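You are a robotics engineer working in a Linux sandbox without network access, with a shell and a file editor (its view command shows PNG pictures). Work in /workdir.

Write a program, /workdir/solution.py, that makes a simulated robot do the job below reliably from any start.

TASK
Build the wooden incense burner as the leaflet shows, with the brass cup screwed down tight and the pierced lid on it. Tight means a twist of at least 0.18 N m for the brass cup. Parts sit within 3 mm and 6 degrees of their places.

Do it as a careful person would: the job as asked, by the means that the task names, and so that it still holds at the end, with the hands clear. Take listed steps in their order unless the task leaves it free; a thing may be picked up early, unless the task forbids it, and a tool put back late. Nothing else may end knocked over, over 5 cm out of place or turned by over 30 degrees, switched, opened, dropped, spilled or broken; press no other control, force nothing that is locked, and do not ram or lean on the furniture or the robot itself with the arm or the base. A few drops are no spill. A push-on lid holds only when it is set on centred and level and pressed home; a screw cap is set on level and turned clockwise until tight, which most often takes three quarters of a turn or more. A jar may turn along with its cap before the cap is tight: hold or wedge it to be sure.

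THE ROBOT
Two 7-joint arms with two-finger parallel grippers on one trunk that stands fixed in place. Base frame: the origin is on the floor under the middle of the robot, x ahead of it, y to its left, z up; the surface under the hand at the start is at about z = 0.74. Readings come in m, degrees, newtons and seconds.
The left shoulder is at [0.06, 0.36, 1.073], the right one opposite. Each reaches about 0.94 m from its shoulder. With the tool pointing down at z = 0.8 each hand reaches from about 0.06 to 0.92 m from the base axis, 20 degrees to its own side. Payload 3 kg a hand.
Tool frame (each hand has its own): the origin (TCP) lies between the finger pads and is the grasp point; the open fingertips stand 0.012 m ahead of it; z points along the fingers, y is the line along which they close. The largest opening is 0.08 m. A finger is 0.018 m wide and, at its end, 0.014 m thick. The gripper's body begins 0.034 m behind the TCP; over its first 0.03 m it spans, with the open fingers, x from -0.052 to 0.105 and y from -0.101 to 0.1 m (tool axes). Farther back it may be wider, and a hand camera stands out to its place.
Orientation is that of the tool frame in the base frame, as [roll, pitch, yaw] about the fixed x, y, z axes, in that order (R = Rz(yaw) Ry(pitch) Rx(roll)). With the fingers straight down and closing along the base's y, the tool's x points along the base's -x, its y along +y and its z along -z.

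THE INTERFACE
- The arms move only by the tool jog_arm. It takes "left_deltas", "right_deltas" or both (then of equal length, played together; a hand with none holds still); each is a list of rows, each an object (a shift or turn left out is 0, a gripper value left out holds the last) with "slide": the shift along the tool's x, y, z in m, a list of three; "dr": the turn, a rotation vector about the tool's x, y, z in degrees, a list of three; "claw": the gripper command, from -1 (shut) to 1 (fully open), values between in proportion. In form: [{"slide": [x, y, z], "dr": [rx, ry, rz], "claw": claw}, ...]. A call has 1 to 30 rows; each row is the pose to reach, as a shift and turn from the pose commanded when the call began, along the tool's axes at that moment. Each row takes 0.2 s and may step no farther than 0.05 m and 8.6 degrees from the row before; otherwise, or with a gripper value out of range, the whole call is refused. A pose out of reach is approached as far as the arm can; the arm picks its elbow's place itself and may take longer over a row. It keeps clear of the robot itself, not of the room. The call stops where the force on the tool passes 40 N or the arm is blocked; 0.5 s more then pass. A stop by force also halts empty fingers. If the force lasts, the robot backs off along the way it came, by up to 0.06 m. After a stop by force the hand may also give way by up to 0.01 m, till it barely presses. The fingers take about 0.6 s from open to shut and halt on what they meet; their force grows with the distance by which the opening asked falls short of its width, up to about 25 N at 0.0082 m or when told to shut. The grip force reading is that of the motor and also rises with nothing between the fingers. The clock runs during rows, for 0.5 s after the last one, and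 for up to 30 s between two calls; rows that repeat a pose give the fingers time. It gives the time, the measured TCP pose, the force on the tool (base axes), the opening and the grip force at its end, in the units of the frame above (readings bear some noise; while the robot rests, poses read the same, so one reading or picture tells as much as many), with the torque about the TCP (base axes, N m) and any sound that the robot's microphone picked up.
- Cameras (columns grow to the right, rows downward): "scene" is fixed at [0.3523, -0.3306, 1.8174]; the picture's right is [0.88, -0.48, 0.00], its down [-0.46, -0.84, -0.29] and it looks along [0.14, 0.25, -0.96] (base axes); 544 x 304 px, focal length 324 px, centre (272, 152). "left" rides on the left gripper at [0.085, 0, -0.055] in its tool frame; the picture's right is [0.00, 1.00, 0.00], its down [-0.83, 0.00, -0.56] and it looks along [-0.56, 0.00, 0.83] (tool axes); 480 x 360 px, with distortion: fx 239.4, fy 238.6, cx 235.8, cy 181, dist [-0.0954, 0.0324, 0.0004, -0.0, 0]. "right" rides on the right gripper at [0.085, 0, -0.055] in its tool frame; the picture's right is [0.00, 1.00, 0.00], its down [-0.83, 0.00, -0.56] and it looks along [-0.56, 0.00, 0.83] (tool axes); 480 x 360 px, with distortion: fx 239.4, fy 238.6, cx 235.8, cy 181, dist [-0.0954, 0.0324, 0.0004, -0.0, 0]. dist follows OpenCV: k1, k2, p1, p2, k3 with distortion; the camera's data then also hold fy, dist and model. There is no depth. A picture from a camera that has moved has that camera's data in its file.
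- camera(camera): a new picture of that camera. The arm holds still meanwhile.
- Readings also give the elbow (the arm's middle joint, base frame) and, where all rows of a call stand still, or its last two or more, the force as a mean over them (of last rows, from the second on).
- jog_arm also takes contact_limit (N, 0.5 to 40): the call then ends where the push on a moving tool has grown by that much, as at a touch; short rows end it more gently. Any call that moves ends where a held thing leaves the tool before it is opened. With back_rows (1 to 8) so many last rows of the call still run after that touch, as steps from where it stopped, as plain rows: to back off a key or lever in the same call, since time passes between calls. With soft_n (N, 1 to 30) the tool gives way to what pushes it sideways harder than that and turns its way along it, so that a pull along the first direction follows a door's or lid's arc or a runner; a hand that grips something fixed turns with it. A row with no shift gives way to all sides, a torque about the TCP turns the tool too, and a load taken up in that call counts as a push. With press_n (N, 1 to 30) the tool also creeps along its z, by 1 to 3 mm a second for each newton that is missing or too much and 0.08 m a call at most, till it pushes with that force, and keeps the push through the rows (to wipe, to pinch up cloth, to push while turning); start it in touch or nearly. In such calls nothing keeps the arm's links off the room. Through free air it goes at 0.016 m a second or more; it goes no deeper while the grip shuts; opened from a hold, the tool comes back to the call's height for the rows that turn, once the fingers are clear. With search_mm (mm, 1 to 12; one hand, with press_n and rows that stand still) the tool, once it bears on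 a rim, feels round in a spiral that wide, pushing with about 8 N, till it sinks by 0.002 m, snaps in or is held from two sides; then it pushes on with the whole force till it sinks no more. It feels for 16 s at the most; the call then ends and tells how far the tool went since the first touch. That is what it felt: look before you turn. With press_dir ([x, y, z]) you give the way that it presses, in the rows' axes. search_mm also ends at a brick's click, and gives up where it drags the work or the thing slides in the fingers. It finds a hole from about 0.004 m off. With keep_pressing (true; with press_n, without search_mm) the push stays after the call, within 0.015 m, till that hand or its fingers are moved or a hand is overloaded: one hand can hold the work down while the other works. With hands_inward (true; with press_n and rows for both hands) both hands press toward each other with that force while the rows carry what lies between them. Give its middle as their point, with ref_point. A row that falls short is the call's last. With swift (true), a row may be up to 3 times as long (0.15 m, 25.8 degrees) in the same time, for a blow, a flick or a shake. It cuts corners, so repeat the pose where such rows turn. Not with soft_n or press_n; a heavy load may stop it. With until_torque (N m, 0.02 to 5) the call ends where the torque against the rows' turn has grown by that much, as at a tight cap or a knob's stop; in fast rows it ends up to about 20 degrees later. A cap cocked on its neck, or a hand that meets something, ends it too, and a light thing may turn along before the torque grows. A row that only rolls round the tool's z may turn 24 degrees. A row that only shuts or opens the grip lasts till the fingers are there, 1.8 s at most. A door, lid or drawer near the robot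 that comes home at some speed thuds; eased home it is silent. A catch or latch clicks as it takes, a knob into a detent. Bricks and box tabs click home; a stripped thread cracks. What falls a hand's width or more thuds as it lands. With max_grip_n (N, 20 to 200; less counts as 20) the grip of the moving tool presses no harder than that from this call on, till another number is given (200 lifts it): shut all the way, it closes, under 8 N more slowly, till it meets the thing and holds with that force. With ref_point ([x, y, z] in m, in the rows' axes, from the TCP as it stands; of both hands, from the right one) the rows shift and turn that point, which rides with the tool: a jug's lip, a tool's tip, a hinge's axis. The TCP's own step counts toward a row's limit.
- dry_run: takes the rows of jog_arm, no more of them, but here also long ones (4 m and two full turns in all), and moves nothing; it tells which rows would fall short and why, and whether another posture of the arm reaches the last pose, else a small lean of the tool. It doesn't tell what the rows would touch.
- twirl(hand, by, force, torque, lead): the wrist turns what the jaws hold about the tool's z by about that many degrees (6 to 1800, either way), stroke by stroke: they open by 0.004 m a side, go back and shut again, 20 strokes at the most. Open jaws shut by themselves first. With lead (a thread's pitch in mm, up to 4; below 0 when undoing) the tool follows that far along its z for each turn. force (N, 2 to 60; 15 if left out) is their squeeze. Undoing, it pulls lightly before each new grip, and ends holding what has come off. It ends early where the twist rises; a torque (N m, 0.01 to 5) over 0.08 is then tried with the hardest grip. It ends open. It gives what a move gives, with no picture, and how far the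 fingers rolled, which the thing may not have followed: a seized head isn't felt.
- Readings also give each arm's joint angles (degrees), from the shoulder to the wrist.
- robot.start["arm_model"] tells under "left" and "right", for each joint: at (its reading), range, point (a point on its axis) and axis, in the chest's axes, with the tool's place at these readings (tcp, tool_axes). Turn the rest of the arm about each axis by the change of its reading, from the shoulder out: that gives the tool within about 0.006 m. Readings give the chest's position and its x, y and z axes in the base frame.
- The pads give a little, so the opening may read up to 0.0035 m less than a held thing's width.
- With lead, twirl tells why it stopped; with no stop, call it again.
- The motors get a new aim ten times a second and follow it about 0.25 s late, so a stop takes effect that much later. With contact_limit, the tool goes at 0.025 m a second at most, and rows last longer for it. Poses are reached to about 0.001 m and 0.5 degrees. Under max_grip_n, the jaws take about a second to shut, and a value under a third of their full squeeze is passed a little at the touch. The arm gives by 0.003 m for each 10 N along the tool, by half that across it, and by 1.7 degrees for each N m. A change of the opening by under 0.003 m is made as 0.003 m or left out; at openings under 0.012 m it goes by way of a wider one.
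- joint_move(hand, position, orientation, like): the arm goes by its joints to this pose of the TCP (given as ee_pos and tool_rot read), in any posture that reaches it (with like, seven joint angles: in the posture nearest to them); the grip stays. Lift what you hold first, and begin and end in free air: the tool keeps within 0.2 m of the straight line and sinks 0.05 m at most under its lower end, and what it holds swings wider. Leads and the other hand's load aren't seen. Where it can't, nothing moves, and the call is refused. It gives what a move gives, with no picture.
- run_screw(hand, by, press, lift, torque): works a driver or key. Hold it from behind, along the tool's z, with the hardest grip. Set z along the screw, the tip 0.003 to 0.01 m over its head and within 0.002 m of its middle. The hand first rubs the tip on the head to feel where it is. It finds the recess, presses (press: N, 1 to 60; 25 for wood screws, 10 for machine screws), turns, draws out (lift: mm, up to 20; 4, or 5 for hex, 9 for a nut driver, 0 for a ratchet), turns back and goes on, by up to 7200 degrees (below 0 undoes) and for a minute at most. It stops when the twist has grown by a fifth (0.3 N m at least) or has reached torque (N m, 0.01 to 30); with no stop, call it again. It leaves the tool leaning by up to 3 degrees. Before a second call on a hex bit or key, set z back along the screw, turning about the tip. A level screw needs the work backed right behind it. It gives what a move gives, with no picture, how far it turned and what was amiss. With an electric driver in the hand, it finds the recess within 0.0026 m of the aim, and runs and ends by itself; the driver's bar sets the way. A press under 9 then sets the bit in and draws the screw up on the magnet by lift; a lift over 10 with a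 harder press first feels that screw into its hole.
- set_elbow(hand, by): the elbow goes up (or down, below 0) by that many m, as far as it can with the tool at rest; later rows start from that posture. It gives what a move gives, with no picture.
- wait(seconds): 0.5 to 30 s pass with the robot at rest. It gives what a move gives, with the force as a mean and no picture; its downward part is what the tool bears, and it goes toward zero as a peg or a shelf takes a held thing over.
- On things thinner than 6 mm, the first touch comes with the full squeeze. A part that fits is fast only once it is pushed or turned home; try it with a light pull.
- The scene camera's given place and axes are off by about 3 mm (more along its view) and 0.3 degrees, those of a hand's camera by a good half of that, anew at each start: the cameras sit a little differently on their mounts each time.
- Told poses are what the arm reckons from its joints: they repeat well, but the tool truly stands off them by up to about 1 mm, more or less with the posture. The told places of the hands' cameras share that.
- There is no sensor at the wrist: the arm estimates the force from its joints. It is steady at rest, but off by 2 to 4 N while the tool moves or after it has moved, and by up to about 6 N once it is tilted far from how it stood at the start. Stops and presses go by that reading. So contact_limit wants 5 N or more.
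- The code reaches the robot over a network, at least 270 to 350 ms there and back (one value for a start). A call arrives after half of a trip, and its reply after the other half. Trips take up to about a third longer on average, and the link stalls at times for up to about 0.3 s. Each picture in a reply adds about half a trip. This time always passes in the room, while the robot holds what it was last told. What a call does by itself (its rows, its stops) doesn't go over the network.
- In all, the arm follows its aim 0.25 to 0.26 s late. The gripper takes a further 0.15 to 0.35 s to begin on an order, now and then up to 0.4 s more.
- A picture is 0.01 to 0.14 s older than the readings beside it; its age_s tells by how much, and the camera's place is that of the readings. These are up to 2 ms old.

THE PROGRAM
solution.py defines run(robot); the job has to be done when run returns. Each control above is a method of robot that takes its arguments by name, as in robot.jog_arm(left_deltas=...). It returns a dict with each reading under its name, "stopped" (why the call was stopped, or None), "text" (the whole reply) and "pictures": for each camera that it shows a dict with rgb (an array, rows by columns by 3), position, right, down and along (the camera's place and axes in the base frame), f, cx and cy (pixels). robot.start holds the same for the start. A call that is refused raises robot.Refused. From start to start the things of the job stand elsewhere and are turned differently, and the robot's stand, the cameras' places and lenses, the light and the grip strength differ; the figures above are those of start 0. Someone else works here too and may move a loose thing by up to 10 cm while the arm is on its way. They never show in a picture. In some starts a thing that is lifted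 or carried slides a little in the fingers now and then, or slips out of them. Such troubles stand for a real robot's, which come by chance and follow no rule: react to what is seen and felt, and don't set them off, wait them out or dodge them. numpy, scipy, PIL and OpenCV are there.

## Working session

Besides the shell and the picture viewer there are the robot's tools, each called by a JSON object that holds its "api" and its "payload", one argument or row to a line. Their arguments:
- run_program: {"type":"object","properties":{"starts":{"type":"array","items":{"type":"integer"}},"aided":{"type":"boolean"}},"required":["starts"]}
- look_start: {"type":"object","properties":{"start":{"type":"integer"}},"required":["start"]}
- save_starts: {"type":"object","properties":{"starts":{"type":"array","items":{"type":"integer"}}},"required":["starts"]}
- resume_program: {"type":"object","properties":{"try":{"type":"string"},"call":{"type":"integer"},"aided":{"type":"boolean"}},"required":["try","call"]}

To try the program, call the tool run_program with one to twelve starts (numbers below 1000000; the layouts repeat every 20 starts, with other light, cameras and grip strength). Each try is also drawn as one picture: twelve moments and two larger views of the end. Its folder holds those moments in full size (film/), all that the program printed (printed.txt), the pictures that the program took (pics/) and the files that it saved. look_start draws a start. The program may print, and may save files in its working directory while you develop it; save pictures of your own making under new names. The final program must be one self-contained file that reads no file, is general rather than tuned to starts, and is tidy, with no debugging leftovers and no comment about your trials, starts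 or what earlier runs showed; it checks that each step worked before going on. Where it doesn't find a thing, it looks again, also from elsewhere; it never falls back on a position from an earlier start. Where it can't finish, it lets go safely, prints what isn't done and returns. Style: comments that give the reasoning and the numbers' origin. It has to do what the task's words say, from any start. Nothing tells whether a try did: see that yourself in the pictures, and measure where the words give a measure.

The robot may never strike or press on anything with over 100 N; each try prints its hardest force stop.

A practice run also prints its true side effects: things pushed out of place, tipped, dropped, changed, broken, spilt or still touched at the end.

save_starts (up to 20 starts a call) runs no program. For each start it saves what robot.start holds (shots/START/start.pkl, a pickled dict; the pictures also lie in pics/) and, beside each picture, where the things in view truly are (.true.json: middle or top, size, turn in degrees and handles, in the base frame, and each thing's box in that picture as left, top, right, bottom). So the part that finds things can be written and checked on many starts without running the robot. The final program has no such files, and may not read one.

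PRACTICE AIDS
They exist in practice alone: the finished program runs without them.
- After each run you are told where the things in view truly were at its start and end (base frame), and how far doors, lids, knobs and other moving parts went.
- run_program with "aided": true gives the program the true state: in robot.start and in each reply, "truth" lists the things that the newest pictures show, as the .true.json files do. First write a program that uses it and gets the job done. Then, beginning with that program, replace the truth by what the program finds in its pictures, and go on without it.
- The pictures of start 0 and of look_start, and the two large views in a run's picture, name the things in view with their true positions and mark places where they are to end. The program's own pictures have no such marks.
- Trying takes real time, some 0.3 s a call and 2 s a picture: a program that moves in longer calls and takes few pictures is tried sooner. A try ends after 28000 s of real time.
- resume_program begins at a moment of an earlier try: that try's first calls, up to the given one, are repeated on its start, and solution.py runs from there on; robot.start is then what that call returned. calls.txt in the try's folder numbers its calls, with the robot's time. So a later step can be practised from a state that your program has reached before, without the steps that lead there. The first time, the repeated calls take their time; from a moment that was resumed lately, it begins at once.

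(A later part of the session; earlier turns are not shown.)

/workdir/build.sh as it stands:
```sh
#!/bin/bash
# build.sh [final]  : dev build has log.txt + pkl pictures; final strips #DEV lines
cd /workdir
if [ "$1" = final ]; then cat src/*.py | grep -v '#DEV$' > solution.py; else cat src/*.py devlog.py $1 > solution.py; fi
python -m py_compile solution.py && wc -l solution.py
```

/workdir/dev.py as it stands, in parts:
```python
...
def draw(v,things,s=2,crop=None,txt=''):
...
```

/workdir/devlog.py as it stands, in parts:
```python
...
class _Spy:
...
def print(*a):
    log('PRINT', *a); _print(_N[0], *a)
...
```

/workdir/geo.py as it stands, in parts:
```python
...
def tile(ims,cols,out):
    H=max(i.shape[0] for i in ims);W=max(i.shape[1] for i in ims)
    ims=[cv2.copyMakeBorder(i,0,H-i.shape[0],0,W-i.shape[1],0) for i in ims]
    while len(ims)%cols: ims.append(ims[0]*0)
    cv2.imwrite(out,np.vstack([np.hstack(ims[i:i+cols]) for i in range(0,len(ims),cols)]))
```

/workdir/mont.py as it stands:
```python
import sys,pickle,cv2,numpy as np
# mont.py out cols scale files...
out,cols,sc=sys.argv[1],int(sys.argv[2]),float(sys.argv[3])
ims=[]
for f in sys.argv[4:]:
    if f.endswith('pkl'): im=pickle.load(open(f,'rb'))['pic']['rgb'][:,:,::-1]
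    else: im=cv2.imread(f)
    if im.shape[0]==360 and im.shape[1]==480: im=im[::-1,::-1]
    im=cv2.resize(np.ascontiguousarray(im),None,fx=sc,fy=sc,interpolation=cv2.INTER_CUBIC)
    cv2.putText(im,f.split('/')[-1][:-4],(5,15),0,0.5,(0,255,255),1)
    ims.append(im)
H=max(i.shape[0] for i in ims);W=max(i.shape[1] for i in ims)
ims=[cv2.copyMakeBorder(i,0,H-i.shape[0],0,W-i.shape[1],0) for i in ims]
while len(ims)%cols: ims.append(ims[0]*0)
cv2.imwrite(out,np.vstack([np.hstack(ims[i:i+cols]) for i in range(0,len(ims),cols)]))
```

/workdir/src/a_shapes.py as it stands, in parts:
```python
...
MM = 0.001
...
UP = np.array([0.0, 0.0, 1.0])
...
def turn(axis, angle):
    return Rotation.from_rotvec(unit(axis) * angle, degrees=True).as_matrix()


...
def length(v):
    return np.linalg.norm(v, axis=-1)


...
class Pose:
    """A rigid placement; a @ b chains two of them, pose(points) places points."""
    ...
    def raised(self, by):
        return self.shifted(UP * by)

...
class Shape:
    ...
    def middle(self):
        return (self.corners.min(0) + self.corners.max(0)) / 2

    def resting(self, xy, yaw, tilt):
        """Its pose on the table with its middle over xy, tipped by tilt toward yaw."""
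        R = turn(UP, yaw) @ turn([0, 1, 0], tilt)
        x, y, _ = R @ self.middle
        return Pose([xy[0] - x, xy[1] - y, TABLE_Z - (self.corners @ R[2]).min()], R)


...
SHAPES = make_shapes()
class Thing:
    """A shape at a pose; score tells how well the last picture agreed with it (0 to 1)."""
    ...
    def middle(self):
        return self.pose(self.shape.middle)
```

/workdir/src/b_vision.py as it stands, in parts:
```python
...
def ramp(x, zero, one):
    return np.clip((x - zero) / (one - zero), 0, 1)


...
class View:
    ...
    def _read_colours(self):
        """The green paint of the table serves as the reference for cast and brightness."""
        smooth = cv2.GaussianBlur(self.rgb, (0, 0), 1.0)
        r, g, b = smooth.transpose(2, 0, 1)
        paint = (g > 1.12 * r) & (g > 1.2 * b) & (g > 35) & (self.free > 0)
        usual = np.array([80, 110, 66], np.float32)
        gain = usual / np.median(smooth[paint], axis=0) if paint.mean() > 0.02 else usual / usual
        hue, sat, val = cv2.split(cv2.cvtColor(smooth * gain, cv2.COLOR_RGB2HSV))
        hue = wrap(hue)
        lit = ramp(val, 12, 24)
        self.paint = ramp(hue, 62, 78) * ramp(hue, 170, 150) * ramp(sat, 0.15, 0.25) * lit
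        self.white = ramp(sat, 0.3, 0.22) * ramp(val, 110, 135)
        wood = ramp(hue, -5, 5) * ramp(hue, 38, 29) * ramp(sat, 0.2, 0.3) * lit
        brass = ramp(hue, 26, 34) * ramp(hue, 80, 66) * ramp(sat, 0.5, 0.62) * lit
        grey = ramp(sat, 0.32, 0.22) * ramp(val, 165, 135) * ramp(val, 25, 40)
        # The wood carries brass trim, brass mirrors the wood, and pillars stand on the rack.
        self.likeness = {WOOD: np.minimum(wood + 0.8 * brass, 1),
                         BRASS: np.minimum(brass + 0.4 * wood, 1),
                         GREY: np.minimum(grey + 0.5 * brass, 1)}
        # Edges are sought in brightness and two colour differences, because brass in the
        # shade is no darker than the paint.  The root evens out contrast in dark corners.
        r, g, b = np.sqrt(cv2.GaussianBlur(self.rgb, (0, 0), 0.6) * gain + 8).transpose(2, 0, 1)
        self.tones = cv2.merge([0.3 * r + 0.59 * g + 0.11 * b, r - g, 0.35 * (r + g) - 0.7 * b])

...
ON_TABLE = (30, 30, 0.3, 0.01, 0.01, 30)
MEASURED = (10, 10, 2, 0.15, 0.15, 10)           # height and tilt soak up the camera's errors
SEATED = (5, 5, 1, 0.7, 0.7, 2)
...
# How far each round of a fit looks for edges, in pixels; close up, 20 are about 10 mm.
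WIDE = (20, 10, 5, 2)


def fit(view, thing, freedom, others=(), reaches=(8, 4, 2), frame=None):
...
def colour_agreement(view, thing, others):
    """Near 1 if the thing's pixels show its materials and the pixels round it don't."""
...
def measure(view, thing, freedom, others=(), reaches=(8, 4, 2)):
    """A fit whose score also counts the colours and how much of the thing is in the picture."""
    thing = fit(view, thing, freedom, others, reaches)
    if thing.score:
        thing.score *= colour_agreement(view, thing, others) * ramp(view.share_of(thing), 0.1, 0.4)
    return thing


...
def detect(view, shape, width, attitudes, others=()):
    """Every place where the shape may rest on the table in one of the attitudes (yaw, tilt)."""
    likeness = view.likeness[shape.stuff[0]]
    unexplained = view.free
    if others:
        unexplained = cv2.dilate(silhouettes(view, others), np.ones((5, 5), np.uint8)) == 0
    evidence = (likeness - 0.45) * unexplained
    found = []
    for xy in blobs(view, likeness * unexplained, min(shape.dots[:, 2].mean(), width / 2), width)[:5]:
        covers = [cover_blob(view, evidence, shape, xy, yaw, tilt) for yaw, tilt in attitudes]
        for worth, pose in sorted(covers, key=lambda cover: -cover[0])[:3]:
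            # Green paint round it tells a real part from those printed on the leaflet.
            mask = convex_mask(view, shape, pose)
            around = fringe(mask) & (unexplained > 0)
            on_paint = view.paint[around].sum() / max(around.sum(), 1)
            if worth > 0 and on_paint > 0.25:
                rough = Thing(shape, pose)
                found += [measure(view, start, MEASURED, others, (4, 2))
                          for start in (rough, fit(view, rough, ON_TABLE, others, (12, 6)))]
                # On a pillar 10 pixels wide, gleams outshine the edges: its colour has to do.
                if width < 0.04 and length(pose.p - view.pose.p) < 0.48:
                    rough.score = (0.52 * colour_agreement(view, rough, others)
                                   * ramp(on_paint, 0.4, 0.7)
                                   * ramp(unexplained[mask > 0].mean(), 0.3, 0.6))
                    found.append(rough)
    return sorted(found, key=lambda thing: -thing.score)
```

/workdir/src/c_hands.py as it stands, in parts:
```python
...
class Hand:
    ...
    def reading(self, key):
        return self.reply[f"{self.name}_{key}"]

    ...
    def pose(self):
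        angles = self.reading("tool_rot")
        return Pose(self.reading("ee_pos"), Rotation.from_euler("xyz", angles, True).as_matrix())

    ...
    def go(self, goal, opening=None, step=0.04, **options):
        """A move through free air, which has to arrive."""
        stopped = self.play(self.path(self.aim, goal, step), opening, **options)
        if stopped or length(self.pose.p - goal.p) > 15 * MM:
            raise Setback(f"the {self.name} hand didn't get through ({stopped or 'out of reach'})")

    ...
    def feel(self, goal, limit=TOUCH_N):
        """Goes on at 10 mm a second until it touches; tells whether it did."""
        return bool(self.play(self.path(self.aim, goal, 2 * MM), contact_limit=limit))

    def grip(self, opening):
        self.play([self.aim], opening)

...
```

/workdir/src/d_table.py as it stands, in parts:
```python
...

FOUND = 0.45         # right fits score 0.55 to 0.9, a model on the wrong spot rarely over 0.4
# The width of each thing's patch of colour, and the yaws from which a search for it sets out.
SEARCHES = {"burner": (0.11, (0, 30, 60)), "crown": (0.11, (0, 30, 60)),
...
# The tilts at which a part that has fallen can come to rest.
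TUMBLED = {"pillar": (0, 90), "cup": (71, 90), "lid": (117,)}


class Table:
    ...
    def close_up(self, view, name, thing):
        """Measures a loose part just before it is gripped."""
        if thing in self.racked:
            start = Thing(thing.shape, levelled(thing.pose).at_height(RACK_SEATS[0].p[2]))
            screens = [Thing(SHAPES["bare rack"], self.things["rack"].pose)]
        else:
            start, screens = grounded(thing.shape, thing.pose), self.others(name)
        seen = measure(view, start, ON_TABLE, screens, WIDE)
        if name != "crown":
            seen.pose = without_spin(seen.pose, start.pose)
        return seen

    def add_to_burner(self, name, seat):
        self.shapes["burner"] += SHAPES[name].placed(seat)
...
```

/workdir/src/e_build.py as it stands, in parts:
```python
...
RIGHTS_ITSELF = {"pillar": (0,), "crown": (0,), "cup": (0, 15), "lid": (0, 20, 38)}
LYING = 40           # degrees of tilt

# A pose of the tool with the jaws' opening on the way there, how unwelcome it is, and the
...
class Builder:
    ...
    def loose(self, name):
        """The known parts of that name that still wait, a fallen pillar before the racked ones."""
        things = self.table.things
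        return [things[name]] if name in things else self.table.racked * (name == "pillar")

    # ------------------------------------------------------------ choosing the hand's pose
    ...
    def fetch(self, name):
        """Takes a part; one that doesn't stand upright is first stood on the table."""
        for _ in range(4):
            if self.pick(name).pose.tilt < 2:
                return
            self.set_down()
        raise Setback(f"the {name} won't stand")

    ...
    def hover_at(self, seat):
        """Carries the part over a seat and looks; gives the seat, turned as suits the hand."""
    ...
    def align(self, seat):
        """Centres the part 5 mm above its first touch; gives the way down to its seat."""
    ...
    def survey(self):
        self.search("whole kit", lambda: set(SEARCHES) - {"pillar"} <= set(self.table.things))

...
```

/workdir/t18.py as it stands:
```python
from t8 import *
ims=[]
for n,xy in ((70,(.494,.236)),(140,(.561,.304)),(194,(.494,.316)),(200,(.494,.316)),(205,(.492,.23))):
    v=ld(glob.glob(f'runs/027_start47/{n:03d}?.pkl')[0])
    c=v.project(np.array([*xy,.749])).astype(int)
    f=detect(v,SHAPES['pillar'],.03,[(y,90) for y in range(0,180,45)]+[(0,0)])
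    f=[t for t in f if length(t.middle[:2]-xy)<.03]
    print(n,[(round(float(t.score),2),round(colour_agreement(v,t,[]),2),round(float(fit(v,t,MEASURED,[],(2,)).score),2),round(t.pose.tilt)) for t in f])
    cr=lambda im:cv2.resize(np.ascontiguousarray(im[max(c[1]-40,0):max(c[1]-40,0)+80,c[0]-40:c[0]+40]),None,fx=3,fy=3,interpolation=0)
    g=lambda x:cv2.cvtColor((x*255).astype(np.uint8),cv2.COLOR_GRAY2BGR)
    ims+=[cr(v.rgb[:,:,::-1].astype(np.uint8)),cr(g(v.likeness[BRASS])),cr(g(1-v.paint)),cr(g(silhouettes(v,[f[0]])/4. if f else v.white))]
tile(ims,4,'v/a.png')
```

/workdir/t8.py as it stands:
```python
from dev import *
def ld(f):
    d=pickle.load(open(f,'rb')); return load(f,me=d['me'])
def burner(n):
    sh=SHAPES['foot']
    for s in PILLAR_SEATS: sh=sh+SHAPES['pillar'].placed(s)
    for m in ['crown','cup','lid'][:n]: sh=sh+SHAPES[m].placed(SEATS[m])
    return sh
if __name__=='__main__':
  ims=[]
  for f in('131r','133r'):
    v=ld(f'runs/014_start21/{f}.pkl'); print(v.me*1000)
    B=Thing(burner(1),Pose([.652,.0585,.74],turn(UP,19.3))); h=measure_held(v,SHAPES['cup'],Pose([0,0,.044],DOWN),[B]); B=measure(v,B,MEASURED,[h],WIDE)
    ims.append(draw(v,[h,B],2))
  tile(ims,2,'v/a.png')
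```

View /workdir/v/a.png

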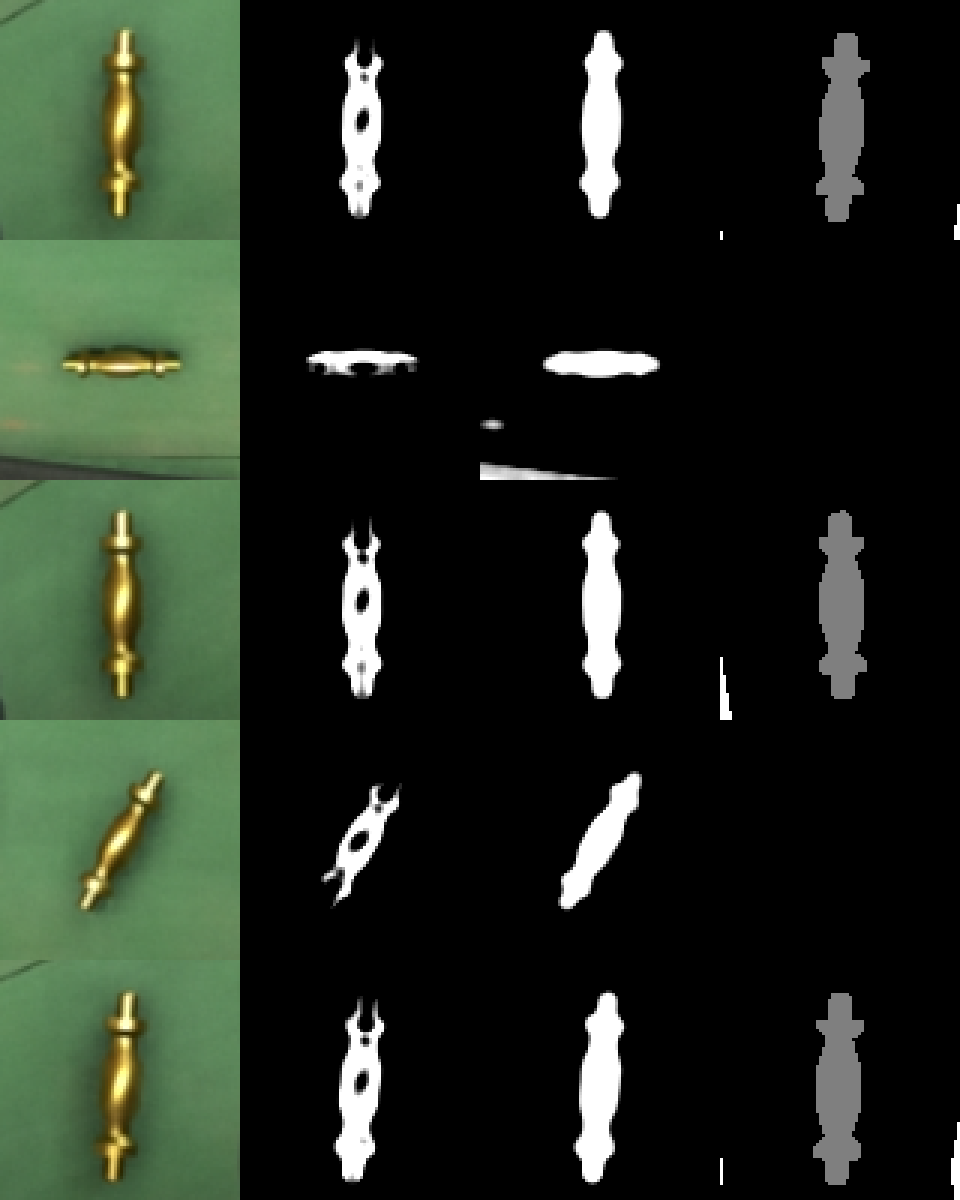

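```bash
cd /workdir && export OMP_NUM_THREADS=1 OPENBLAS_NUM_THREADS=1 && python - <<'E'
import re
p='src/b_vision.py'; s=open(p).read()
s=s.replace('''        brass = ramp(hue, 26, 34) * ramp(hue, 80, 66) * ramp(sat, 0.5, 0.62) * lit
''','''        yellow = ramp(hue, 26, 34) * ramp(hue, 80, 66) * lit
        brass = yellow * ramp(sat, 0.5, 0.62)
        gleam = yellow * ramp(sat, 0.08, 0.15) * ramp(val, 110, 135)
        brass = np.maximum(brass, gleam * cv2.dilate(brass, np.ones((9, 9))))
''')
open(p,'w').write(s)
E
python t18.py; cat > t19.py <<'E'
from t8 import *
ims=[]
B=Thing(burner(0),Pose([.5194,.033,.74],turn(UP,-28)))
for n in (162,171,198):
    v=ld(f'runs/027_start45/{n}l.pkl')
    sh=SHAPES['pillar']; st=Thing(sh,sh.resting((.535,.1205),61.5,90))
    for fr in (ON_TABLE,(30,30,5,10,10,30),(30,30,10,20,20,30)):
        a=measure(v,st,fr,[B],WIDE); print(n,a.middle.round(4)*1000,round(a.pose.tilt,1),round(float(a.score),2), round(colour_agreement(v,a,[B]),2))
    ims.append(draw(v,[a],3,250))
tile(ims,3,'v/b.png')
E
python t19.py
```

```text
70 [(0.51, 0.98, 0.38, 90), (0.51, 0.98, 0.35, 90), (0.48, 0.92, 0.39, 90), (0.43, 1.0, 0.44, 90), (0.41, 0.99, 0.42, 90), (0.4, 1.0, 0.41, 90), (0.39, 0.99, 0.41, 90), (0.39, 0.99, 0.41, 90), (0.37, 0.98, 0.41, 90)]
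140 [(0.36, 0.7, 0.38, 90), (0.36, 0.7, 0.38, 90), (0.33, 0.64, 0.38, 90), (0.3, 0.69, 0.4, 90), (0.3, 0.65, 0.46, 90), (0.3, 0.65, 0.46, 90), (0.3, 0.66, 0.4, 90), (0.29, 0.67, 0.41, 90), (0.29, 0.67, 0.41, 90)]
194 [(0.47, 0.91, 0.44, 90), (0.47, 0.91, 0.47, 90), (0.47, 0.91, 0.48, 90), (0.46, 0.96, 0.5, 90), (0.45, 0.96, 0.45, 90), (0.43, 0.95, 0.47, 90), (0.42, 0.95, 0.47, 90), (0.41, 0.96, 0.48, 90), (0.4, 0.95, 0.49, 90)]
200 [(0.42, 0.82, 0.43, 90), (0.42, 0.82, 0.4, 90), (0.42, 0.82, 0.4, 90), (0.39, 0.86, 0.44, 90), (0.39, 0.86, 0.44, 90), (0.37, 0.84, 0.43, 90), (0.35, 0.84, 0.44, 90), (0.3, 0.84, 0.41, 90), (0.3, 0.84, 0.41, 90)]
205 [(0.51, 0.99, 0.41, 90), (0.51, 0.99, 0.42, 90), (0.48, 0.92, 0.4, 90), (0.46, 1.0, 0.47, 90), (0.46, 1.0, 0.44, 90), (0.46, 1.0, 0.49, 90), (0.44, 1.0, 0.46, 90), (0.43, 1.0, 0.49, 90), (0.42, 1.0, 0.45, 90)]
162 [535.7 122.8 748.6] 90.0 0.33 1.0
162 [535.6 123.1 752.1] 97.8 0.6 1.0
162 [535.9 123.6 752.6] 96.8 0.58 1.0
171 [535.5 122.9 748.5] 90.0 0.36 1.0
171 [535.4 122.9 752.2] 97.9 0.63 1.0
171 [535.4 122.9 752.2] 97.8 0.65 1.0
198 [535.8 122.5 748.6] 90.0 0.36 1.0
198 [535.6 122.9 752.1] 97.9 0.64 1.0
198 [535.7 123.  752.2] 97.5 0.65 1.0
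```

```bash
cd /workdir && export OMP_NUM_THREADS=1 OPENBLAS_NUM_THREADS=1 && python - <<'E'
p='src/b_vision.py'; s=open(p).read()
s=s.replace('''                    rough.score = (0.52 * colour_agreement(view, rough, others)
                                   * ramp(on_paint, 0.4, 0.7)
                                   * ramp(unexplained[mask > 0].mean(), 0.3, 0.6))
                    found.append(rough)
''','''                    agreement = (colour_agreement(view, rough, others) * ramp(on_paint, 0.4, 0.7)
                                 * ramp(unexplained[mask > 0].mean(), 0.3, 0.6))
                    found.append(Thing(shape, pose, FOUND + 0.2 * (agreement - 0.65)))
''')
s=s.replace('''MEASURED = (10, 10, 2, 0.15, 0.15, 10) ''','''PROPPED = (30, 30, 5, 10, 10, 30)                # a fallen part may lean on something
MEASURED = (10, 10, 2, 0.15, 0.15, 10) ''')
s=s.replace('''WIDE = (20, 10, 5, 2)
''','''WIDE = (20, 10, 5, 2)
FOUND = 0.45         # right fits score 0.55 to 0.9, a model on the wrong spot rarely over 0.4
''')
open(p,'w').write(s)
p='src/d_table.py'; s=open(p).read()
s=s.replace('''FOUND = 0.45         # right fits score 0.55 to 0.9, a model on the wrong spot rarely over 0.4
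''','')
s=s.replace('''        seen = measure(view, start, ON_TABLE, screens, WIDE)
''','''        seen = measure(view, start, ON_TABLE, screens, WIDE)
        if start.pose.tilt > LYING:
            propped = measure(view, start, PROPPED, screens, WIDE)
            if propped.score > seen.score + 0.08:
                seen = propped
''')
s=s.replace('''TUMBLED = {"pillar": (0, 90), "cup": (71, 90), "lid": (117,)}
''','''TUMBLED = {"pillar": (0, 90), "cup": (71, 90), "lid": (117,)}
LYING = 40           # a part that is tilted by more than this doesn't stand
''')
open(p,'w').write(s)
p='src/e_build.py'; s=open(p).read()
s=s.replace('''LYING = 40           # degrees of tilt
''','')
s=s.replace('''        """The known parts of that name that still wait, a fallen pillar before the racked ones."""
        things = self.table.things
        return [things[name]] if name in things else self.table.racked * (name == "pillar")
''','''        """The known parts of that name that wait; an emptied rack makes room for a fallen one."""
        if name == "pillar" and self.table.racked:
            return self.table.racked
        return [self.table.things[name]] if name in self.table.things else []
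''')
open(p,'w').write(s)
E
python t18.py | cut -c1-60; ls runs | tail -40 | tr '\n' ' '; (timeout 550 python t17.py runs/018_start{42,44,47} > /tmp/a1 & timeout 550 python t17.py runs/018_start{49,51,52} > /tmp/a2; wait; cat /tmp/a1 /tmp/a2)
```

```text
70 [(0.52, 0.98, 0.38, 90), (0.52, 0.98, 0.35, 90), (0.5, 0.
140 [(0.46, 0.7, 0.38, 90), (0.46, 0.7, 0.38, 90), (0.45, 0.
194 [(0.5, 0.91, 0.44, 90), (0.5, 0.91, 0.47, 90), (0.5, 0.9
200 [(0.48, 0.82, 0.43, 90), (0.48, 0.82, 0.4, 90), (0.48, 0
205 [(0.52, 0.99, 0.41, 90), (0.52, 0.99, 0.42, 90), (0.5, 0
006_start17 007_start17 008_start17 009_start17 010_start17 011_start17 012_start0 012_start1 012_start10 012_start16 012_start3 012_start8 013_start0 014_start21 015_start21 016_start21 017_start21 017_start28 017_start33 017_start39 018_start40 018_start42 018_start44 018_start45 018_start46 018_start47 018_start49 018_start51 018_start52 018_start55 019_start46 020_start46 021_start46 022_start46 023_start46 024_start46 025_start46 026_start45 027_start45 027_start47 start42 26 2.5s ['66:pillar[0.54 0.24] t90 s0.55 d0.28', '71:pillar[0.54 0.24] t90 s0.51 d0.39', '73:pillar[0.54 0.24] t90 s0.49 d0.44', '75:pillar[0.54 0.24] t90 s0.52 d0.40', '77:pillar[0.54 0.24] t90 s0.50 d0.42', '80:pillar[0.54 0.24] t90 s0.49 d0.50', '102:pillar[0.54 0.24] t90 s0.50 d0.42', '104:pillar[0.54 0.24] t90 s0.51 d0.40', '106:pillar[0.54 0.24] t90 s0.49 d0.44', '108:pillar[0.54 0.24] t90 s0.50 d0.39']
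start44 21 2.0s ['178:pillar[ 0.44 -0.03] t90 s0.51 d0.39']
start47 17 1.9s []
start49 26 1.9s []
start51 49 2.6s ['5:pillar[0.27 0.21] t90 s0.46 d0.49', '101:pillar[0.27 0.48] t90 s0.45 d0.49']
start52 18 1.8s []
```

```bash
cd /workdir && export OMP_NUM_THREADS=1 OPENBLAS_NUM_THREADS=1 && cat > t19.py <<'E'
from t8 import *
ims=[]
for f,xy in (('018_start44/178',(.44,-.03)),('018_start51/005',(.27,.21)),('018_start51/101',(.27,.48))):
    v=ld(glob.glob(f'runs/{f}?.pkl')[0]); sh=SHAPES['pillar']
    ims.append(draw(v,[Thing(sh,sh.resting(xy,90,90))],1))
tile(ims,3,'v/b.png')
E
python t19.py; ./build.sh
```

```text
1511 solution.py
```

View /workdir/v/b.png

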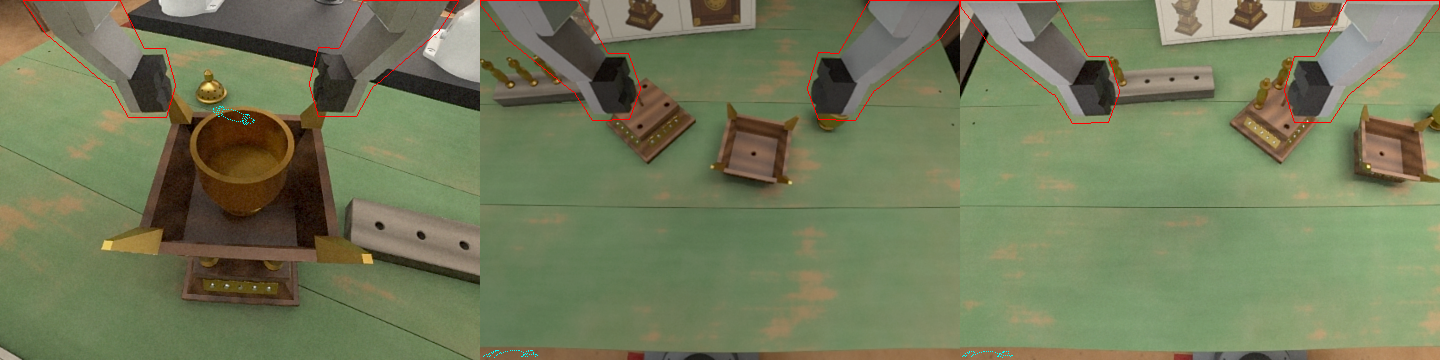

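{"api": "run_program", "payload": {
  "starts": [60,61,63,68,70,74]
}}

```text
start 60: the program ran to its end; ended at 512 s after 301 calls; force stops 0; side effects: none; picture: runs/028_start60/film.png
truly, at the start (base frame, m): burner foot middle [0.532, -0.096, 0.806], turned 93.0 degrees; brass pillar middle [0.559, 0.22, 0.791], turned -124.0 degrees; brass pillar middle [0.533, 0.182, 0.791], turned -124.0 degrees; brass pillar middle [0.508, 0.144, 0.791], turned -124.0 degrees; brass pillar middle [0.482, 0.106, 0.791], turned -124.0 degrees; burner crown middle [0.663, -0.283, 0.77], turned -142.0 degrees; pierced lid middle [0.436, -0.282, 0.766], turned -97.0 degrees; brass cup middle [0.577, -0.483, 0.766], turned 106.0 degrees; pillar rack middle [0.52, 0.163, 0.753], turned -124.0 degrees; leaflet middle [0.872, 0.051, 0.873], turned -85.0 degrees
truly, at the end (base frame, m): burner foot middle [0.536, -0.097, 0.806], turned 52.0 degrees; brass pillar middle [0.531, -0.058, 0.821], turned -160.0 degrees; brass pillar middle [0.497, -0.101, 0.821], turned 155.0 degrees; brass pillar middle [0.541, -0.135, 0.821], turned -160.0 degrees; brass pillar middle [0.575, -0.092, 0.821], turned 155.0 degrees; burner crown middle [0.537, -0.097, 0.876], turned 142.0 degrees; pierced lid middle [0.537, -0.096, 0.932], turned -122.0 degrees; brass cup middle [0.536, -0.097, 0.887], turned 107.0 degrees
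272 Setback: the part slipped out of the fingers.
301 The incense burner is built.

start 61: the program ran to its end; ended at 506 s after 300 calls; force stops 0; side effects: none; picture: runs/028_start61/film.png
truly, at the start (base frame, m): burner foot middle [0.652, 0.058, 0.806], turned 19.0 degrees; brass pillar middle [0.536, 0.351, 0.791], turned -80.0 degrees; brass pillar middle [0.544, 0.306, 0.791], turned -80.0 degrees; brass pillar middle [0.552, 0.261, 0.791], turned -80.0 degrees; brass pillar middle [0.56, 0.215, 0.791], turned -80.0 degrees; burner crown middle [0.593, -0.21, 0.77], turned -70.0 degrees; pierced lid middle [0.636, -0.336, 0.766], turned -69.0 degrees; brass cup middle [0.637, -0.423, 0.766], turned -58.0 degrees; pillar rack middle [0.548, 0.283, 0.753], turned -80.0 degrees; leaflet middle [0.859, 0.093, 0.873], turned -94.0 degrees
truly, at the end (base frame, m): burner foot middle [0.657, 0.056, 0.806], turned 7.0 degrees; brass pillar middle [0.626, 0.08, 0.821], turned -112.0 degrees; brass pillar middle [0.633, 0.025, 0.821], turned -152.0 degrees; brass pillar middle [0.688, 0.032, 0.821], turned -115.0 degrees; burner crown middle [0.657, 0.056, 0.876], turned -83.0 degrees; pierced lid middle [0.657, 0.056, 0.932], turned -20.0 degrees; brass cup middle [0.657, 0.056, 0.887], turned -77.0 degrees; pillar rack middle [0.548, 0.283, 0.753], turned -80.0 degrees
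300 The incense burner is built.

start 63: the program ran to its end; ended at 510 s after 292 calls; force stops 0; side effects: none; picture: runs/028_start63/film.png
truly, at the start (base frame, m): burner foot middle [0.53, -0.019, 0.806], turned 80.0 degrees; brass pillar middle [0.677, 0.256, 0.791], turned -97.0 degrees; brass pillar middle [0.671, 0.21, 0.791], turned -97.0 degrees; brass pillar middle [0.665, 0.165, 0.791], turned -97.0 degrees; brass pillar middle [0.659, 0.119, 0.791], turned -97.0 degrees; burner crown middle [0.596, -0.209, 0.77], turned 45.0 degrees; pierced lid middle [0.74, -0.434, 0.766], turned -55.0 degrees; brass cup middle [0.599, -0.346, 0.766], turned -167.0 degrees; pillar rack middle [0.668, 0.188, 0.753], turned -97.0 degrees; leaflet middle [0.914, -0.02, 0.873], turned -87.0 degrees
truly, at the end (base frame, m): burner foot middle [0.531, -0.016, 0.806], turned 65.0 degrees; brass pillar middle [0.517, 0.022, 0.821], turned -102.0 degrees; brass pillar middle [0.493, -0.029, 0.821], turned -58.0 degrees; brass pillar middle [0.568, -0.002, 0.821], turned -147.0 degrees; brass pillar middle [0.544, -0.052, 0.821], turned -156.0 degrees; burner crown middle [0.531, -0.016, 0.876], turned 65.0 degrees; pierced lid middle [0.531, -0.016, 0.932], turned -30.0 degrees; brass cup middle [0.531, -0.016, 0.887], turned 177.0 degrees
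107 Setback: the crown isn't where it was.
292 The incense burner is built.

start 68: the program ran to its end; ended at 457 s after 252 calls; force stops 0; side effects: none; picture: runs/028_start68/film.png
truly, at the start (base frame, m): burner foot middle [0.675, -0.105, 0.806], turned 79.0 degrees; brass pillar middle [0.649, 0.15, 0.791], turned -125.0 degrees; brass pillar middle [0.622, 0.112, 0.791], turned -125.0 degrees; brass pillar middle [0.596, 0.074, 0.791], turned -125.0 degrees; brass pillar middle [0.57, 0.036, 0.791], turned -125.0 degrees; burner crown middle [0.434, -0.174, 0.77], turned 124.0 degrees; pierced lid middle [0.557, -0.491, 0.766], turned -58.0 degrees; brass cup middle [0.706, -0.266, 0.766], turned -131.0 degrees; pillar rack middle [0.609, 0.093, 0.753], turned -125.0 degrees
truly, at the end (base frame, m): burner foot middle [0.673, -0.114, 0.806], turned 88.0 degrees; brass pillar middle [0.585, -0.068, 0.749], turned -164.0 degrees; brass pillar middle [0.662, -0.099, 0.805], turned -107.0 degrees; brass pillar middle [0.94, -0.465, 0.749], turned -96.0 degrees; brass pillar middle [0.708, -0.096, 0.824], turned 109.0 degrees; burner crown middle [0.434, -0.174, 0.77], turned 124.0 degrees; pierced lid middle [0.557, -0.491, 0.766], turned -58.0 degrees; brass cup middle [0.706, -0.266, 0.766], turned -131.0 degrees
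121 Setback: the pillar didn't stay in its seat.
136 Setback: neither hand has a free way to the pillar.
141 Setback: neither hand has a free way to the pillar.
224 Setback: the part slipped out of the fingers.
243 Setback: neither hand has a free way to the pillar.
250 Setback: neither hand has a free way to the pillar.
252 Not done: put on pillar, put on crown, put on cup, screw cup tight, put on lid.

start 70: the program ran to its end; ended at 527 s after 297 calls; force stops 0; side effects: none; picture: runs/028_start70/film.png
truly, at the start (base frame, m): burner foot middle [0.519, -0.16, 0.806], turned -48.0 degrees; brass pillar middle [0.594, 0.19, 0.791], turned -82.0 degrees; brass pillar middle [0.6, 0.144, 0.791], turned -82.0 degrees; brass pillar middle [0.606, 0.098, 0.791], turned -82.0 degrees; brass pillar middle [0.613, 0.053, 0.791], turned -82.0 degrees; burner crown middle [0.452, 0.139, 0.77], turned 57.0 degrees; pierced lid middle [0.777, -0.317, 0.766], turned 156.0 degrees; brass cup middle [0.399, -0.318, 0.766], turned -20.0 degrees; pillar rack middle [0.603, 0.121, 0.753], turned -82.0 degrees; leaflet middle [0.836, -0.022, 0.873], turned -84.0 degrees
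truly, at the end (base frame, m): burner foot middle [0.523, -0.151, 0.806], turned -56.0 degrees; brass pillar middle [0.531, -0.113, 0.821], turned -133.0 degrees; brass pillar middle [0.485, -0.143, 0.821], turned -88.0 degrees; brass pillar middle [0.515, -0.19, 0.821], turned -134.0 degrees; brass pillar middle [0.562, -0.158, 0.821], turned -112.0 degrees; burner crown middle [0.523, -0.151, 0.876], turned 124.0 degrees; pierced lid middle [0.523, -0.152, 0.932], turned 179.0 degrees; brass cup middle [0.523, -0.151, 0.887], turned -22.0 degrees
113 Setback: the part slipped out of the fingers.
297 The incense burner is built.

start 74: the program ran to its end; ended at 522 s after 298 calls; force stops 0; side effects: none; picture: runs/028_start74/film.png
truly, at the start (base frame, m): burner foot middle [0.618, 0.014, 0.806], turned -13.0 degrees; brass pillar middle [0.633, 0.323, 0.791], turned -103.0 degrees; brass pillar middle [0.622, 0.279, 0.791], turned -103.0 degrees; brass pillar middle [0.611, 0.234, 0.791], turned -103.0 degrees; brass pillar middle [0.601, 0.189, 0.791], turned -103.0 degrees; burner crown middle [0.63, -0.197, 0.77], turned -117.0 degrees; pierced lid middle [0.622, -0.329, 0.766], turned 6.0 degrees; brass cup middle [0.611, -0.415, 0.766], turned 11.0 degrees; pillar rack middle [0.617, 0.256, 0.753], turned -103.0 degrees; leaflet middle [0.902, -0.094, 0.873], turned -96.0 degrees
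truly, at the end (base frame, m): burner foot middle [0.619, 0.016, 0.806], turned -28.0 degrees; brass pillar middle [0.608, 0.054, 0.821], turned -105.0 degrees; brass pillar middle [0.582, 0.005, 0.821], turned 165.0 degrees; brass pillar middle [0.657, 0.028, 0.821], turned -104.0 degrees; brass pillar middle [0.631, -0.021, 0.821], turned -150.0 degrees; burner crown middle [0.619, 0.016, 0.876], turned -118.0 degrees; pierced lid middle [0.619, 0.015, 0.932], turned 24.0 degrees; brass cup middle [0.619, 0.016, 0.887], turned 18.0 degrees; pillar rack middle [0.617, 0.256, 0.753], turned -103.0 degrees
109 Setback: the part slipped out of the fingers.
298 The incense burner is built.
```

```bash
cd /workdir && awk '$1>=88 && $1<=141' runs/028_start68/log.txt | cut -c1-210; echo; grep -E "heard|PRINT" runs/028_start68/log.txt | cut -c1-150
```

```text
88 sits pillar (675.6 -105.5 741.4 y79.1 t0.0)s0.82 (653.9 -72.6 787.5 y79.2 t0.1)s0.80 off [ 0.  -0.4 -0.1]
91 choose left -18.8 -5 (648.7 150.1 811.6 y-69.6 t0.2) 9
93 table rack crown burner rack(609.1 91.8 739.6 y55.7 t0.1)s0.78 lid cup racked [0.8]
96 close pillar (648.9 148.3 756.1 y55.7 t0.0)s0.73
99 grip pillar 0.0158 (0.0 -0.4 56.6 y-124.8 t0.3)
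101 choose left -6.2 -39 (643.0 -127.7 843.9 y-123.4 t0.3) 6
103 hyp 0.13 0.49 0.65
103 held pillar (642.1 -126.0 887.0 y-123.4 t1.6)s0.65 (0.7 -1.8 65.7 y0.0 t1.9)
103 table burner rack crown(431.9 -175.2 739.7 y33.7 t0.2)s0.74 burner(674.9 -104.8 741.6 y78.8 t0.2)s0.70 lid cup(706.5 -266.1 740.1 y5.1 t0.1)s0.80 racked []
105 choose left -13.9 96 (642.6 -127.0 853.5 y11.4 t1.8) 6
107 hyp 0.56 0.56 0.57
107 held pillar (642.7 -126.0 896.3 y11.0 t0.1)s0.56 (0.2 -1.4 65.5 y0.0 t1.9)
107 table burner rack(609.6 93.2 738.8 y55.5 t0.1)s0.78 crown burner(676.4 -105.4 740.5 y78.8 t0.3)s0.66 lid cup(708.6 -267.0 738.9 y-26.1 t0.1)s0.72 racked []
109 hyp 0.49 0.49 0.52
109 held pillar (642.3 -126.8 801.4 y11.4 t0.2)s0.49 (1.0 -1.3 65.4 y0.0 t1.8)
109 compare (675.7 -105.0 740.7 y79.0 t0.2)s0.69 off [  0.4   0.8 -14.7]
111 hyp 0.49 0.51 0.52
111 held pillar (642.6 -127.2 802.9 y11.4 t0.5)s0.49 (1.3 -1.4 65.1 y0.0 t1.8)
111 compare (675.8 -105.1 741.1 y79.1 t0.2)s0.66 off [ -0.    0.4 -15.8]
112 push [-1.9, 1.1, 5.7] None
113 hyp 0.6 0.6 0.49
113 held pillar (643.2 -127.8 786.8 y11.4 t0.4)s0.60 (1.2 -1.4 65.1 y0.0 t1.8)
113 compare (675.7 -105.3 740.8 y79.0 t0.2)s0.62 off [-0.4 -0.5 -0.1]
115   >> jog_arm heard: thud
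121 PRINT Setback: the pillar didn't stay in its seat.
123 table None crown(432.4 -175.7 739.8 y33.7 t0.2)s0.80 rack lid cup(706.4 -267.5 739.2 y-46.3 t0.0)s0.74 pillar(594.9 -103.1 748.6 y-253.5 t90.0)s0.52 racked []
127 table None crown(434.1 -174.3 740.3 y33.7 t0.0)s0.87 rack lid cup(707.1 -265.9 739.2 y5.8 t0.0)s0.77 pillar(595.3 -101.2 748.1 y-253.1 t90.0)s0.53 racked []
129 table None rack(609.1 93.9 738.2 y55.5 t0.1)s0.90 crown(434.1 -174.2 739.8 y33.7 t0.0)s0.87 lid cup pillar(665.9 325.4 748.6 y-121.4 t90.0)s0.62 racked []
131 table None rack crown(433.1 -174.4 740.1 y33.7 t0.0)s0.87 lid cup pillar(662.9 322.6 748.3 y-121.0 t90.0)s0.65 racked []
133 table None rack crown(433.2 -174.4 740.4 y33.7 t0.0)s0.85 lid cup pillar racked []
135 table None rack crown(432.7 -173.0 739.1 y33.6 t0.1)s0.88 burner(672.9 -111.7 738.5 y-181.3 t0.1)s0.69 lid(557.8 -491.0 740.5 y-2.8 t0.0)s0.88 cup(706.0 -265.3 739.8 y18.8 t0.0)s0.80 pillar(575.2 -36.1 748.
135 no choice right 10 0
136 no choice left 10 0
136 PRINT Setback: neither hand has a free way to the pillar.
138 table None rack crown burner lid cup racked []
140 table None rack crown burner lid cup pillar(578.8 -36.7 748.2 y-73.7 t90.0)s0.51 racked []
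141 no choice right 10 0
141 no choice left 10 0
141 PRINT Setback: neither hand has a free way to the pillar.

115   >> jog_arm heard: thud
121 PRINT Setback: the pillar didn't stay in its seat.
136 PRINT Setback: neither hand has a free way to the pillar.
141 PRINT Setback: neither hand has a free way to the pillar.
224   >> jog_arm heard: thud, thud, thud stopped in row 6 (right hand): the held thing left the tool; the commanded pose is now the measured one
224 PRINT Setback: the part slipped out of the fingers.
243 PRINT Setback: neither hand has a free way to the pillar.
250 PRINT Setback: neither hand has a free way to the pillar.
252 PRINT Not done: put on pillar, put on crown, put on cup, screw cup tight, put on lid.
```

```bash
cd /workdir && awk '$1>=238 && $1<=290' runs/028_start60/log.txt | grep -v -E "hyp|held" | cut -c1-170; echo; awk '$1>=103 && $1<=120' runs/028_start70/log.txt | cut -c1-170;  echo; awk '$1>=100 && $1<=116' runs/028_start74/log.txt | cut -c1-170
```

```text
241 tw 48 0.28 (532.7 -90.8 906.3 y-192.6 t0.2) [-1.5, -0.1, 8.6]
250 tw 48 0.54 (533.8 -90.1 905.5 y-238.8 t0.4) [1.0, 1.1, 10.2]
261 sits cup (536.6 -95.8 739.8 y-38.4 t0.1)s0.84 (535.8 -95.4 860.6 y-38.3 t0.5)s0.79 off [-0.6  0.4  0.2]
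262 choose right -19.8 -31 (435.4 -283.4 782.5 y26.0 t0.0) 54
265 table lid burner rack lid(436.0 -281.9 739.7 y-33.9 t0.0)s0.83 racked []
268 close lid (436.2 -281.1 739.7 y-33.9 t0.0)s0.89
271 grip lid 0.0139 (-0.5 -0.3 43.5 y59.9 t0.1)
272 PRINT Setback: the part slipped out of the fingers.
276 table None burner rack lid(490.1 -243.6 739.3 y0.7 t0.0)s0.91 racked []
277 choose right -19.8 -29 (490.1 -243.6 783.3 y30.7 t0.0) 22
279 table lid burner rack lid(490.4 -243.4 739.2 y-10.0 t0.0)s0.85 racked []
282 close lid (490.4 -243.1 739.7 y-10.0 t0.0)s0.89
285 grip lid 0.0139 (0.8 -0.3 44.2 y45.0 t0.2)
287 choose right -19.2 -45 (536.5 -95.3 950.0 y29.1 t0.3) 6
289 table burner burner(536.6 -97.1 739.2 y-38.4 t0.3)s0.82 rack(520.9 164.4 737.8 y56.2 t0.1)s0.74 racked []

104 table crown crown(452.1 137.8 740.0 y56.9 t0.2)s0.89 burner rack(605.7 119.8 738.8 y-261.7 t0.2)s0.70 lid cup racked []
107 close crown (451.7 138.7 740.6 y57.1 t0.0)s0.80
110 grip crown 0.0056 (0.0 -31.6 46.7 y0.0 t21.4)
112 choose right -19.7 -32 (488.4 -126.0 877.6 y42.0 t21.2) 3
113   >> jog_arm heard: thud stopped in row 3 (right hand): the held thing left the tool; the commanded pose is now the measured one
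113 PRINT Setback: the part slipped out of the fingers.
117 table None rack(606.0 119.9 738.3 y-261.8 t0.1)s0.85 crown(405.5 245.4 738.5 y59.3 t0.1)s0.84 burner lid cup racked []
120 choose left -10.5 26 (429.2 285.4 770.5 y-30.7 t21.5) 6

100 choose right -9.2 -1 (588.5 -176.5 770.2 y63.3 t21.5) 6
102 table crown rack crown(630.5 -196.6 741.1 y63.2 t0.1)s0.88 burner lid cup racked []
105 close crown (630.0 -196.2 741.4 y63.2 t0.0)s0.82
108 grip crown 0.0056 (-0.1 -31.8 46.8 y-0.0 t21.5)
109   >> jog_arm stopped in row 10 (right hand): the held thing left the tool; the commanded pose is now the measured one
109 PRINT Setback: the part slipped out of the fingers.
113 table None rack crown(585.9 -157.0 741.0 y67.0 t0.0)s0.88 burner lid cup racked []
114 choose right -12.1 -3 (543.1 -138.8 772.9 y67.0 t21.5) 4
116 table crown rack crown(585.7 -156.8 741.1 y67.0 t0.1)s0.87 burner lid cup racked []
```

```bash
cd /workdir && cat > x1.py <<'E'

def run(robot):
    r=_Spy(robot); b=Builder(r); b.survey(); b.fetch('pillar')
    pose=b.table.last_seen['burner'].pose
    seat=b.hover_at(b.holes[0]); way=b.align(seat); h=b.hand
    home=h.aim.raised(-way); tip=(home@b.grip).p
    def tr(tag):
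        o=r.camera(camera=h.name)
        ps=[(t['name'][-6:],t['centre'],t['tilt']) for t in o['truth'] if t['name'].endswith(('pillar','foot')) and t['centre'][2]!=.791]
        print(tag,ps); return ps
    for depth,tilt,ax in [(5,0,0),(5,2,1),(5,-2,1),(5,2,0),(5,3,1),(5,-3,0),(4,4,1),(4,-4,1),(3,5,1),(3,-6,1),(3,6,0),(4,6,1),(2,0,0),(5,4,1),(6,3,1),(7,2,1),(7,3,1),(5,6,1)]:
        c=tip+UP*10*MM      # mouth
        T=Pose(c,turn(home.R[:,ax],tilt))@Pose(-c)
        h.go(T@home.raised(15*MM),step=5*MM)
        st=h.feel(T@home.raised((10-depth)*MM))
        f=h.reading('wrist_force')
        h.grip(0.027); snd=[l for l in h.reply['text'].split('\n') if l.startswith('heard')]
        ps=tr(f'depth {depth} tilt {tilt} ax {ax} {st} {f} {snd}')
        if not any(abs(p[1][2]-.821)<.007 and length(np.array(p[1][:2])-tip[:2])<.006 for p in ps): return
        h.go(home); h.grip(0); h.go(home.raised(15*MM),step=5*MM)
E
./build.sh x1.py
```

```text
1531 solution.py
```

{"api": "run_program", "payload": {
  "starts": [61],
  "aided": true
}}

```text
start 61: the program ran to its end; ended at 41 s after 23 calls; force stops 1, the hardest at 40 N; side effects: none; picture: runs/029_start61/film.png
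truly, at the start (base frame, m): burner foot middle [0.652, 0.058, 0.806], turned 19.0 degrees; brass pillar middle [0.536, 0.351, 0.791], turned -80.0 degrees; brass pillar middle [0.544, 0.306, 0.791], turned -80.0 degrees; brass pillar middle [0.552, 0.261, 0.791], turned -80.0 degrees; brass pillar middle [0.56, 0.215, 0.791], turned -80.0 degrees; burner crown middle [0.593, -0.21, 0.77], turned -70.0 degrees; pierced lid middle [0.636, -0.336, 0.766], turned -69.0 degrees; brass cup middle [0.637, -0.423, 0.766], turned -58.0 degrees; pillar rack middle [0.548, 0.283, 0.753], turned -80.0 degrees; leaflet middle [0.859, 0.093, 0.873], turned -94.0 degrees
truly, at the end (base frame, m): burner foot middle [0.684, 0.017, 0.806], turned -13.0 degrees; brass pillar middle [0.536, 0.351, 0.791], turned -80.0 degrees; brass pillar middle [0.544, 0.306, 0.791], turned -80.0 degrees; brass pillar middle [0.552, 0.261, 0.791], turned -80.0 degrees; brass pillar middle [0.368, 0.24, 0.749], turned -158.0 degrees; burner crown middle [0.593, -0.21, 0.77], turned -70.0 degrees; pierced lid middle [0.636, -0.336, 0.766], turned -69.0 degrees; brass cup middle [0.637, -0.423, 0.766], turned -58.0 degrees; leaflet middle [0.859, 0.093, 0.873], turned -94.0 degrees; pillar rack middle [0.548, 0.283, 0.753], turned -80.0 degrees
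23 depth 5 tilt 0 ax 0 False [-0.5, -2.0, 0.5] ['heard: thud'] [('r foot', [0.684, 0.017, 0.806], 0), ('pillar', [0.387, 0.249, 0.75], 94)]
```

```bash
cd /workdir && tail -8 runs/029_start61/calls.txt | cut -c1-300; tail -12 runs/029_start61/log.txt | cut -c1-250; ls runs/029_start61/film; python mont.py v/a.png 2 1.3 runs/029_start61/01[89]?.pkl runs/029_start61/02??.pkl $(ls runs/029_start61/film/* | tail -4 | head -2)
```

```text
16 28.8 s jog_arm
17 29.1 s camera
18 35.6 s jog_arm
19 35.9 s camera
20 37.2 s jog_arm
21 39.0 s jog_arm
22 40.5 s jog_arm
23 40.8 s camera
7 table rack rack(548.2 283.3 739.5 y-260.0 t0.0)s0.92 burner(652.1 56.6 738.9 y19.0 t0.0)s0.88 crown(594.4 -214.4 737.7 y20.5 t0.0)s0.83 lid cup racked [0.67, 0.72, 0.85, 0.79]
10 close pillar (560.8 214.9 756.2 y-260.0 t0.0)s0.73
13 grip pillar 0.0156 (-0.1 0.1 55.6 y-125.2 t0.2)
15 choose left -4.4 20 (669.1 92.3 840.5 y-48.5 t0.2) 6
17 hyp 0.58 0.61 0.62
17 held pillar (669.5 92.8 896.9 y-48.5 t0.2)s0.61 (0.5 0.3 54.8 y0.0 t0.2)
17 table burner rack crown burner(651.9 58.2 740.4 y19.1 t0.1)s0.83 lid cup racked [0.72, 0.85, 0.79]
19 hyp 0.6 0.61 0.62
19 held pillar (669.1 93.4 802.1 y-48.4 t0.3)s0.60 (0.6 0.1 54.2 y0.0 t0.3)
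19 compare (651.9 57.9 740.6 y19.1 t0.3)s0.86 off [ -0.2  -0.3 -15.7]
22   >> jog_arm heard: thud stopped in row 1 (left hand): the force on the tool passed its limit at 40 N (the readings are from after the stop); the commanded pose is now the mea
23 PRINT depth 5 tilt 0 ax 0 False [-0.5, -2.0, 0.5] ['heard: thud'] [('r foot', [0.684, 0.017, 0.806], 0), ('pillar', [0.387, 0.249, 0.75], 94)]
00_0s.png
01_9s.png
02_9s.png
03_16s.png
04_22s.png
05_22s.png
06_29s.png
07_29s.png
08_36s.png
09_41s.png
10_41s.png
11_41s.pngTraceback (most recent call last):
  File "/workdir/mont.py", line 6, in <module>
    if f.endswith('pkl'): im=pickle.load(open(f,'rb'))['pic']['rgb'][:,:,::-1]
                                         ~~~~^^^^^^^^
FileNotFoundError: [Errno 2] No such file or directory: 'runs/029_start61/02??.pkl'
```

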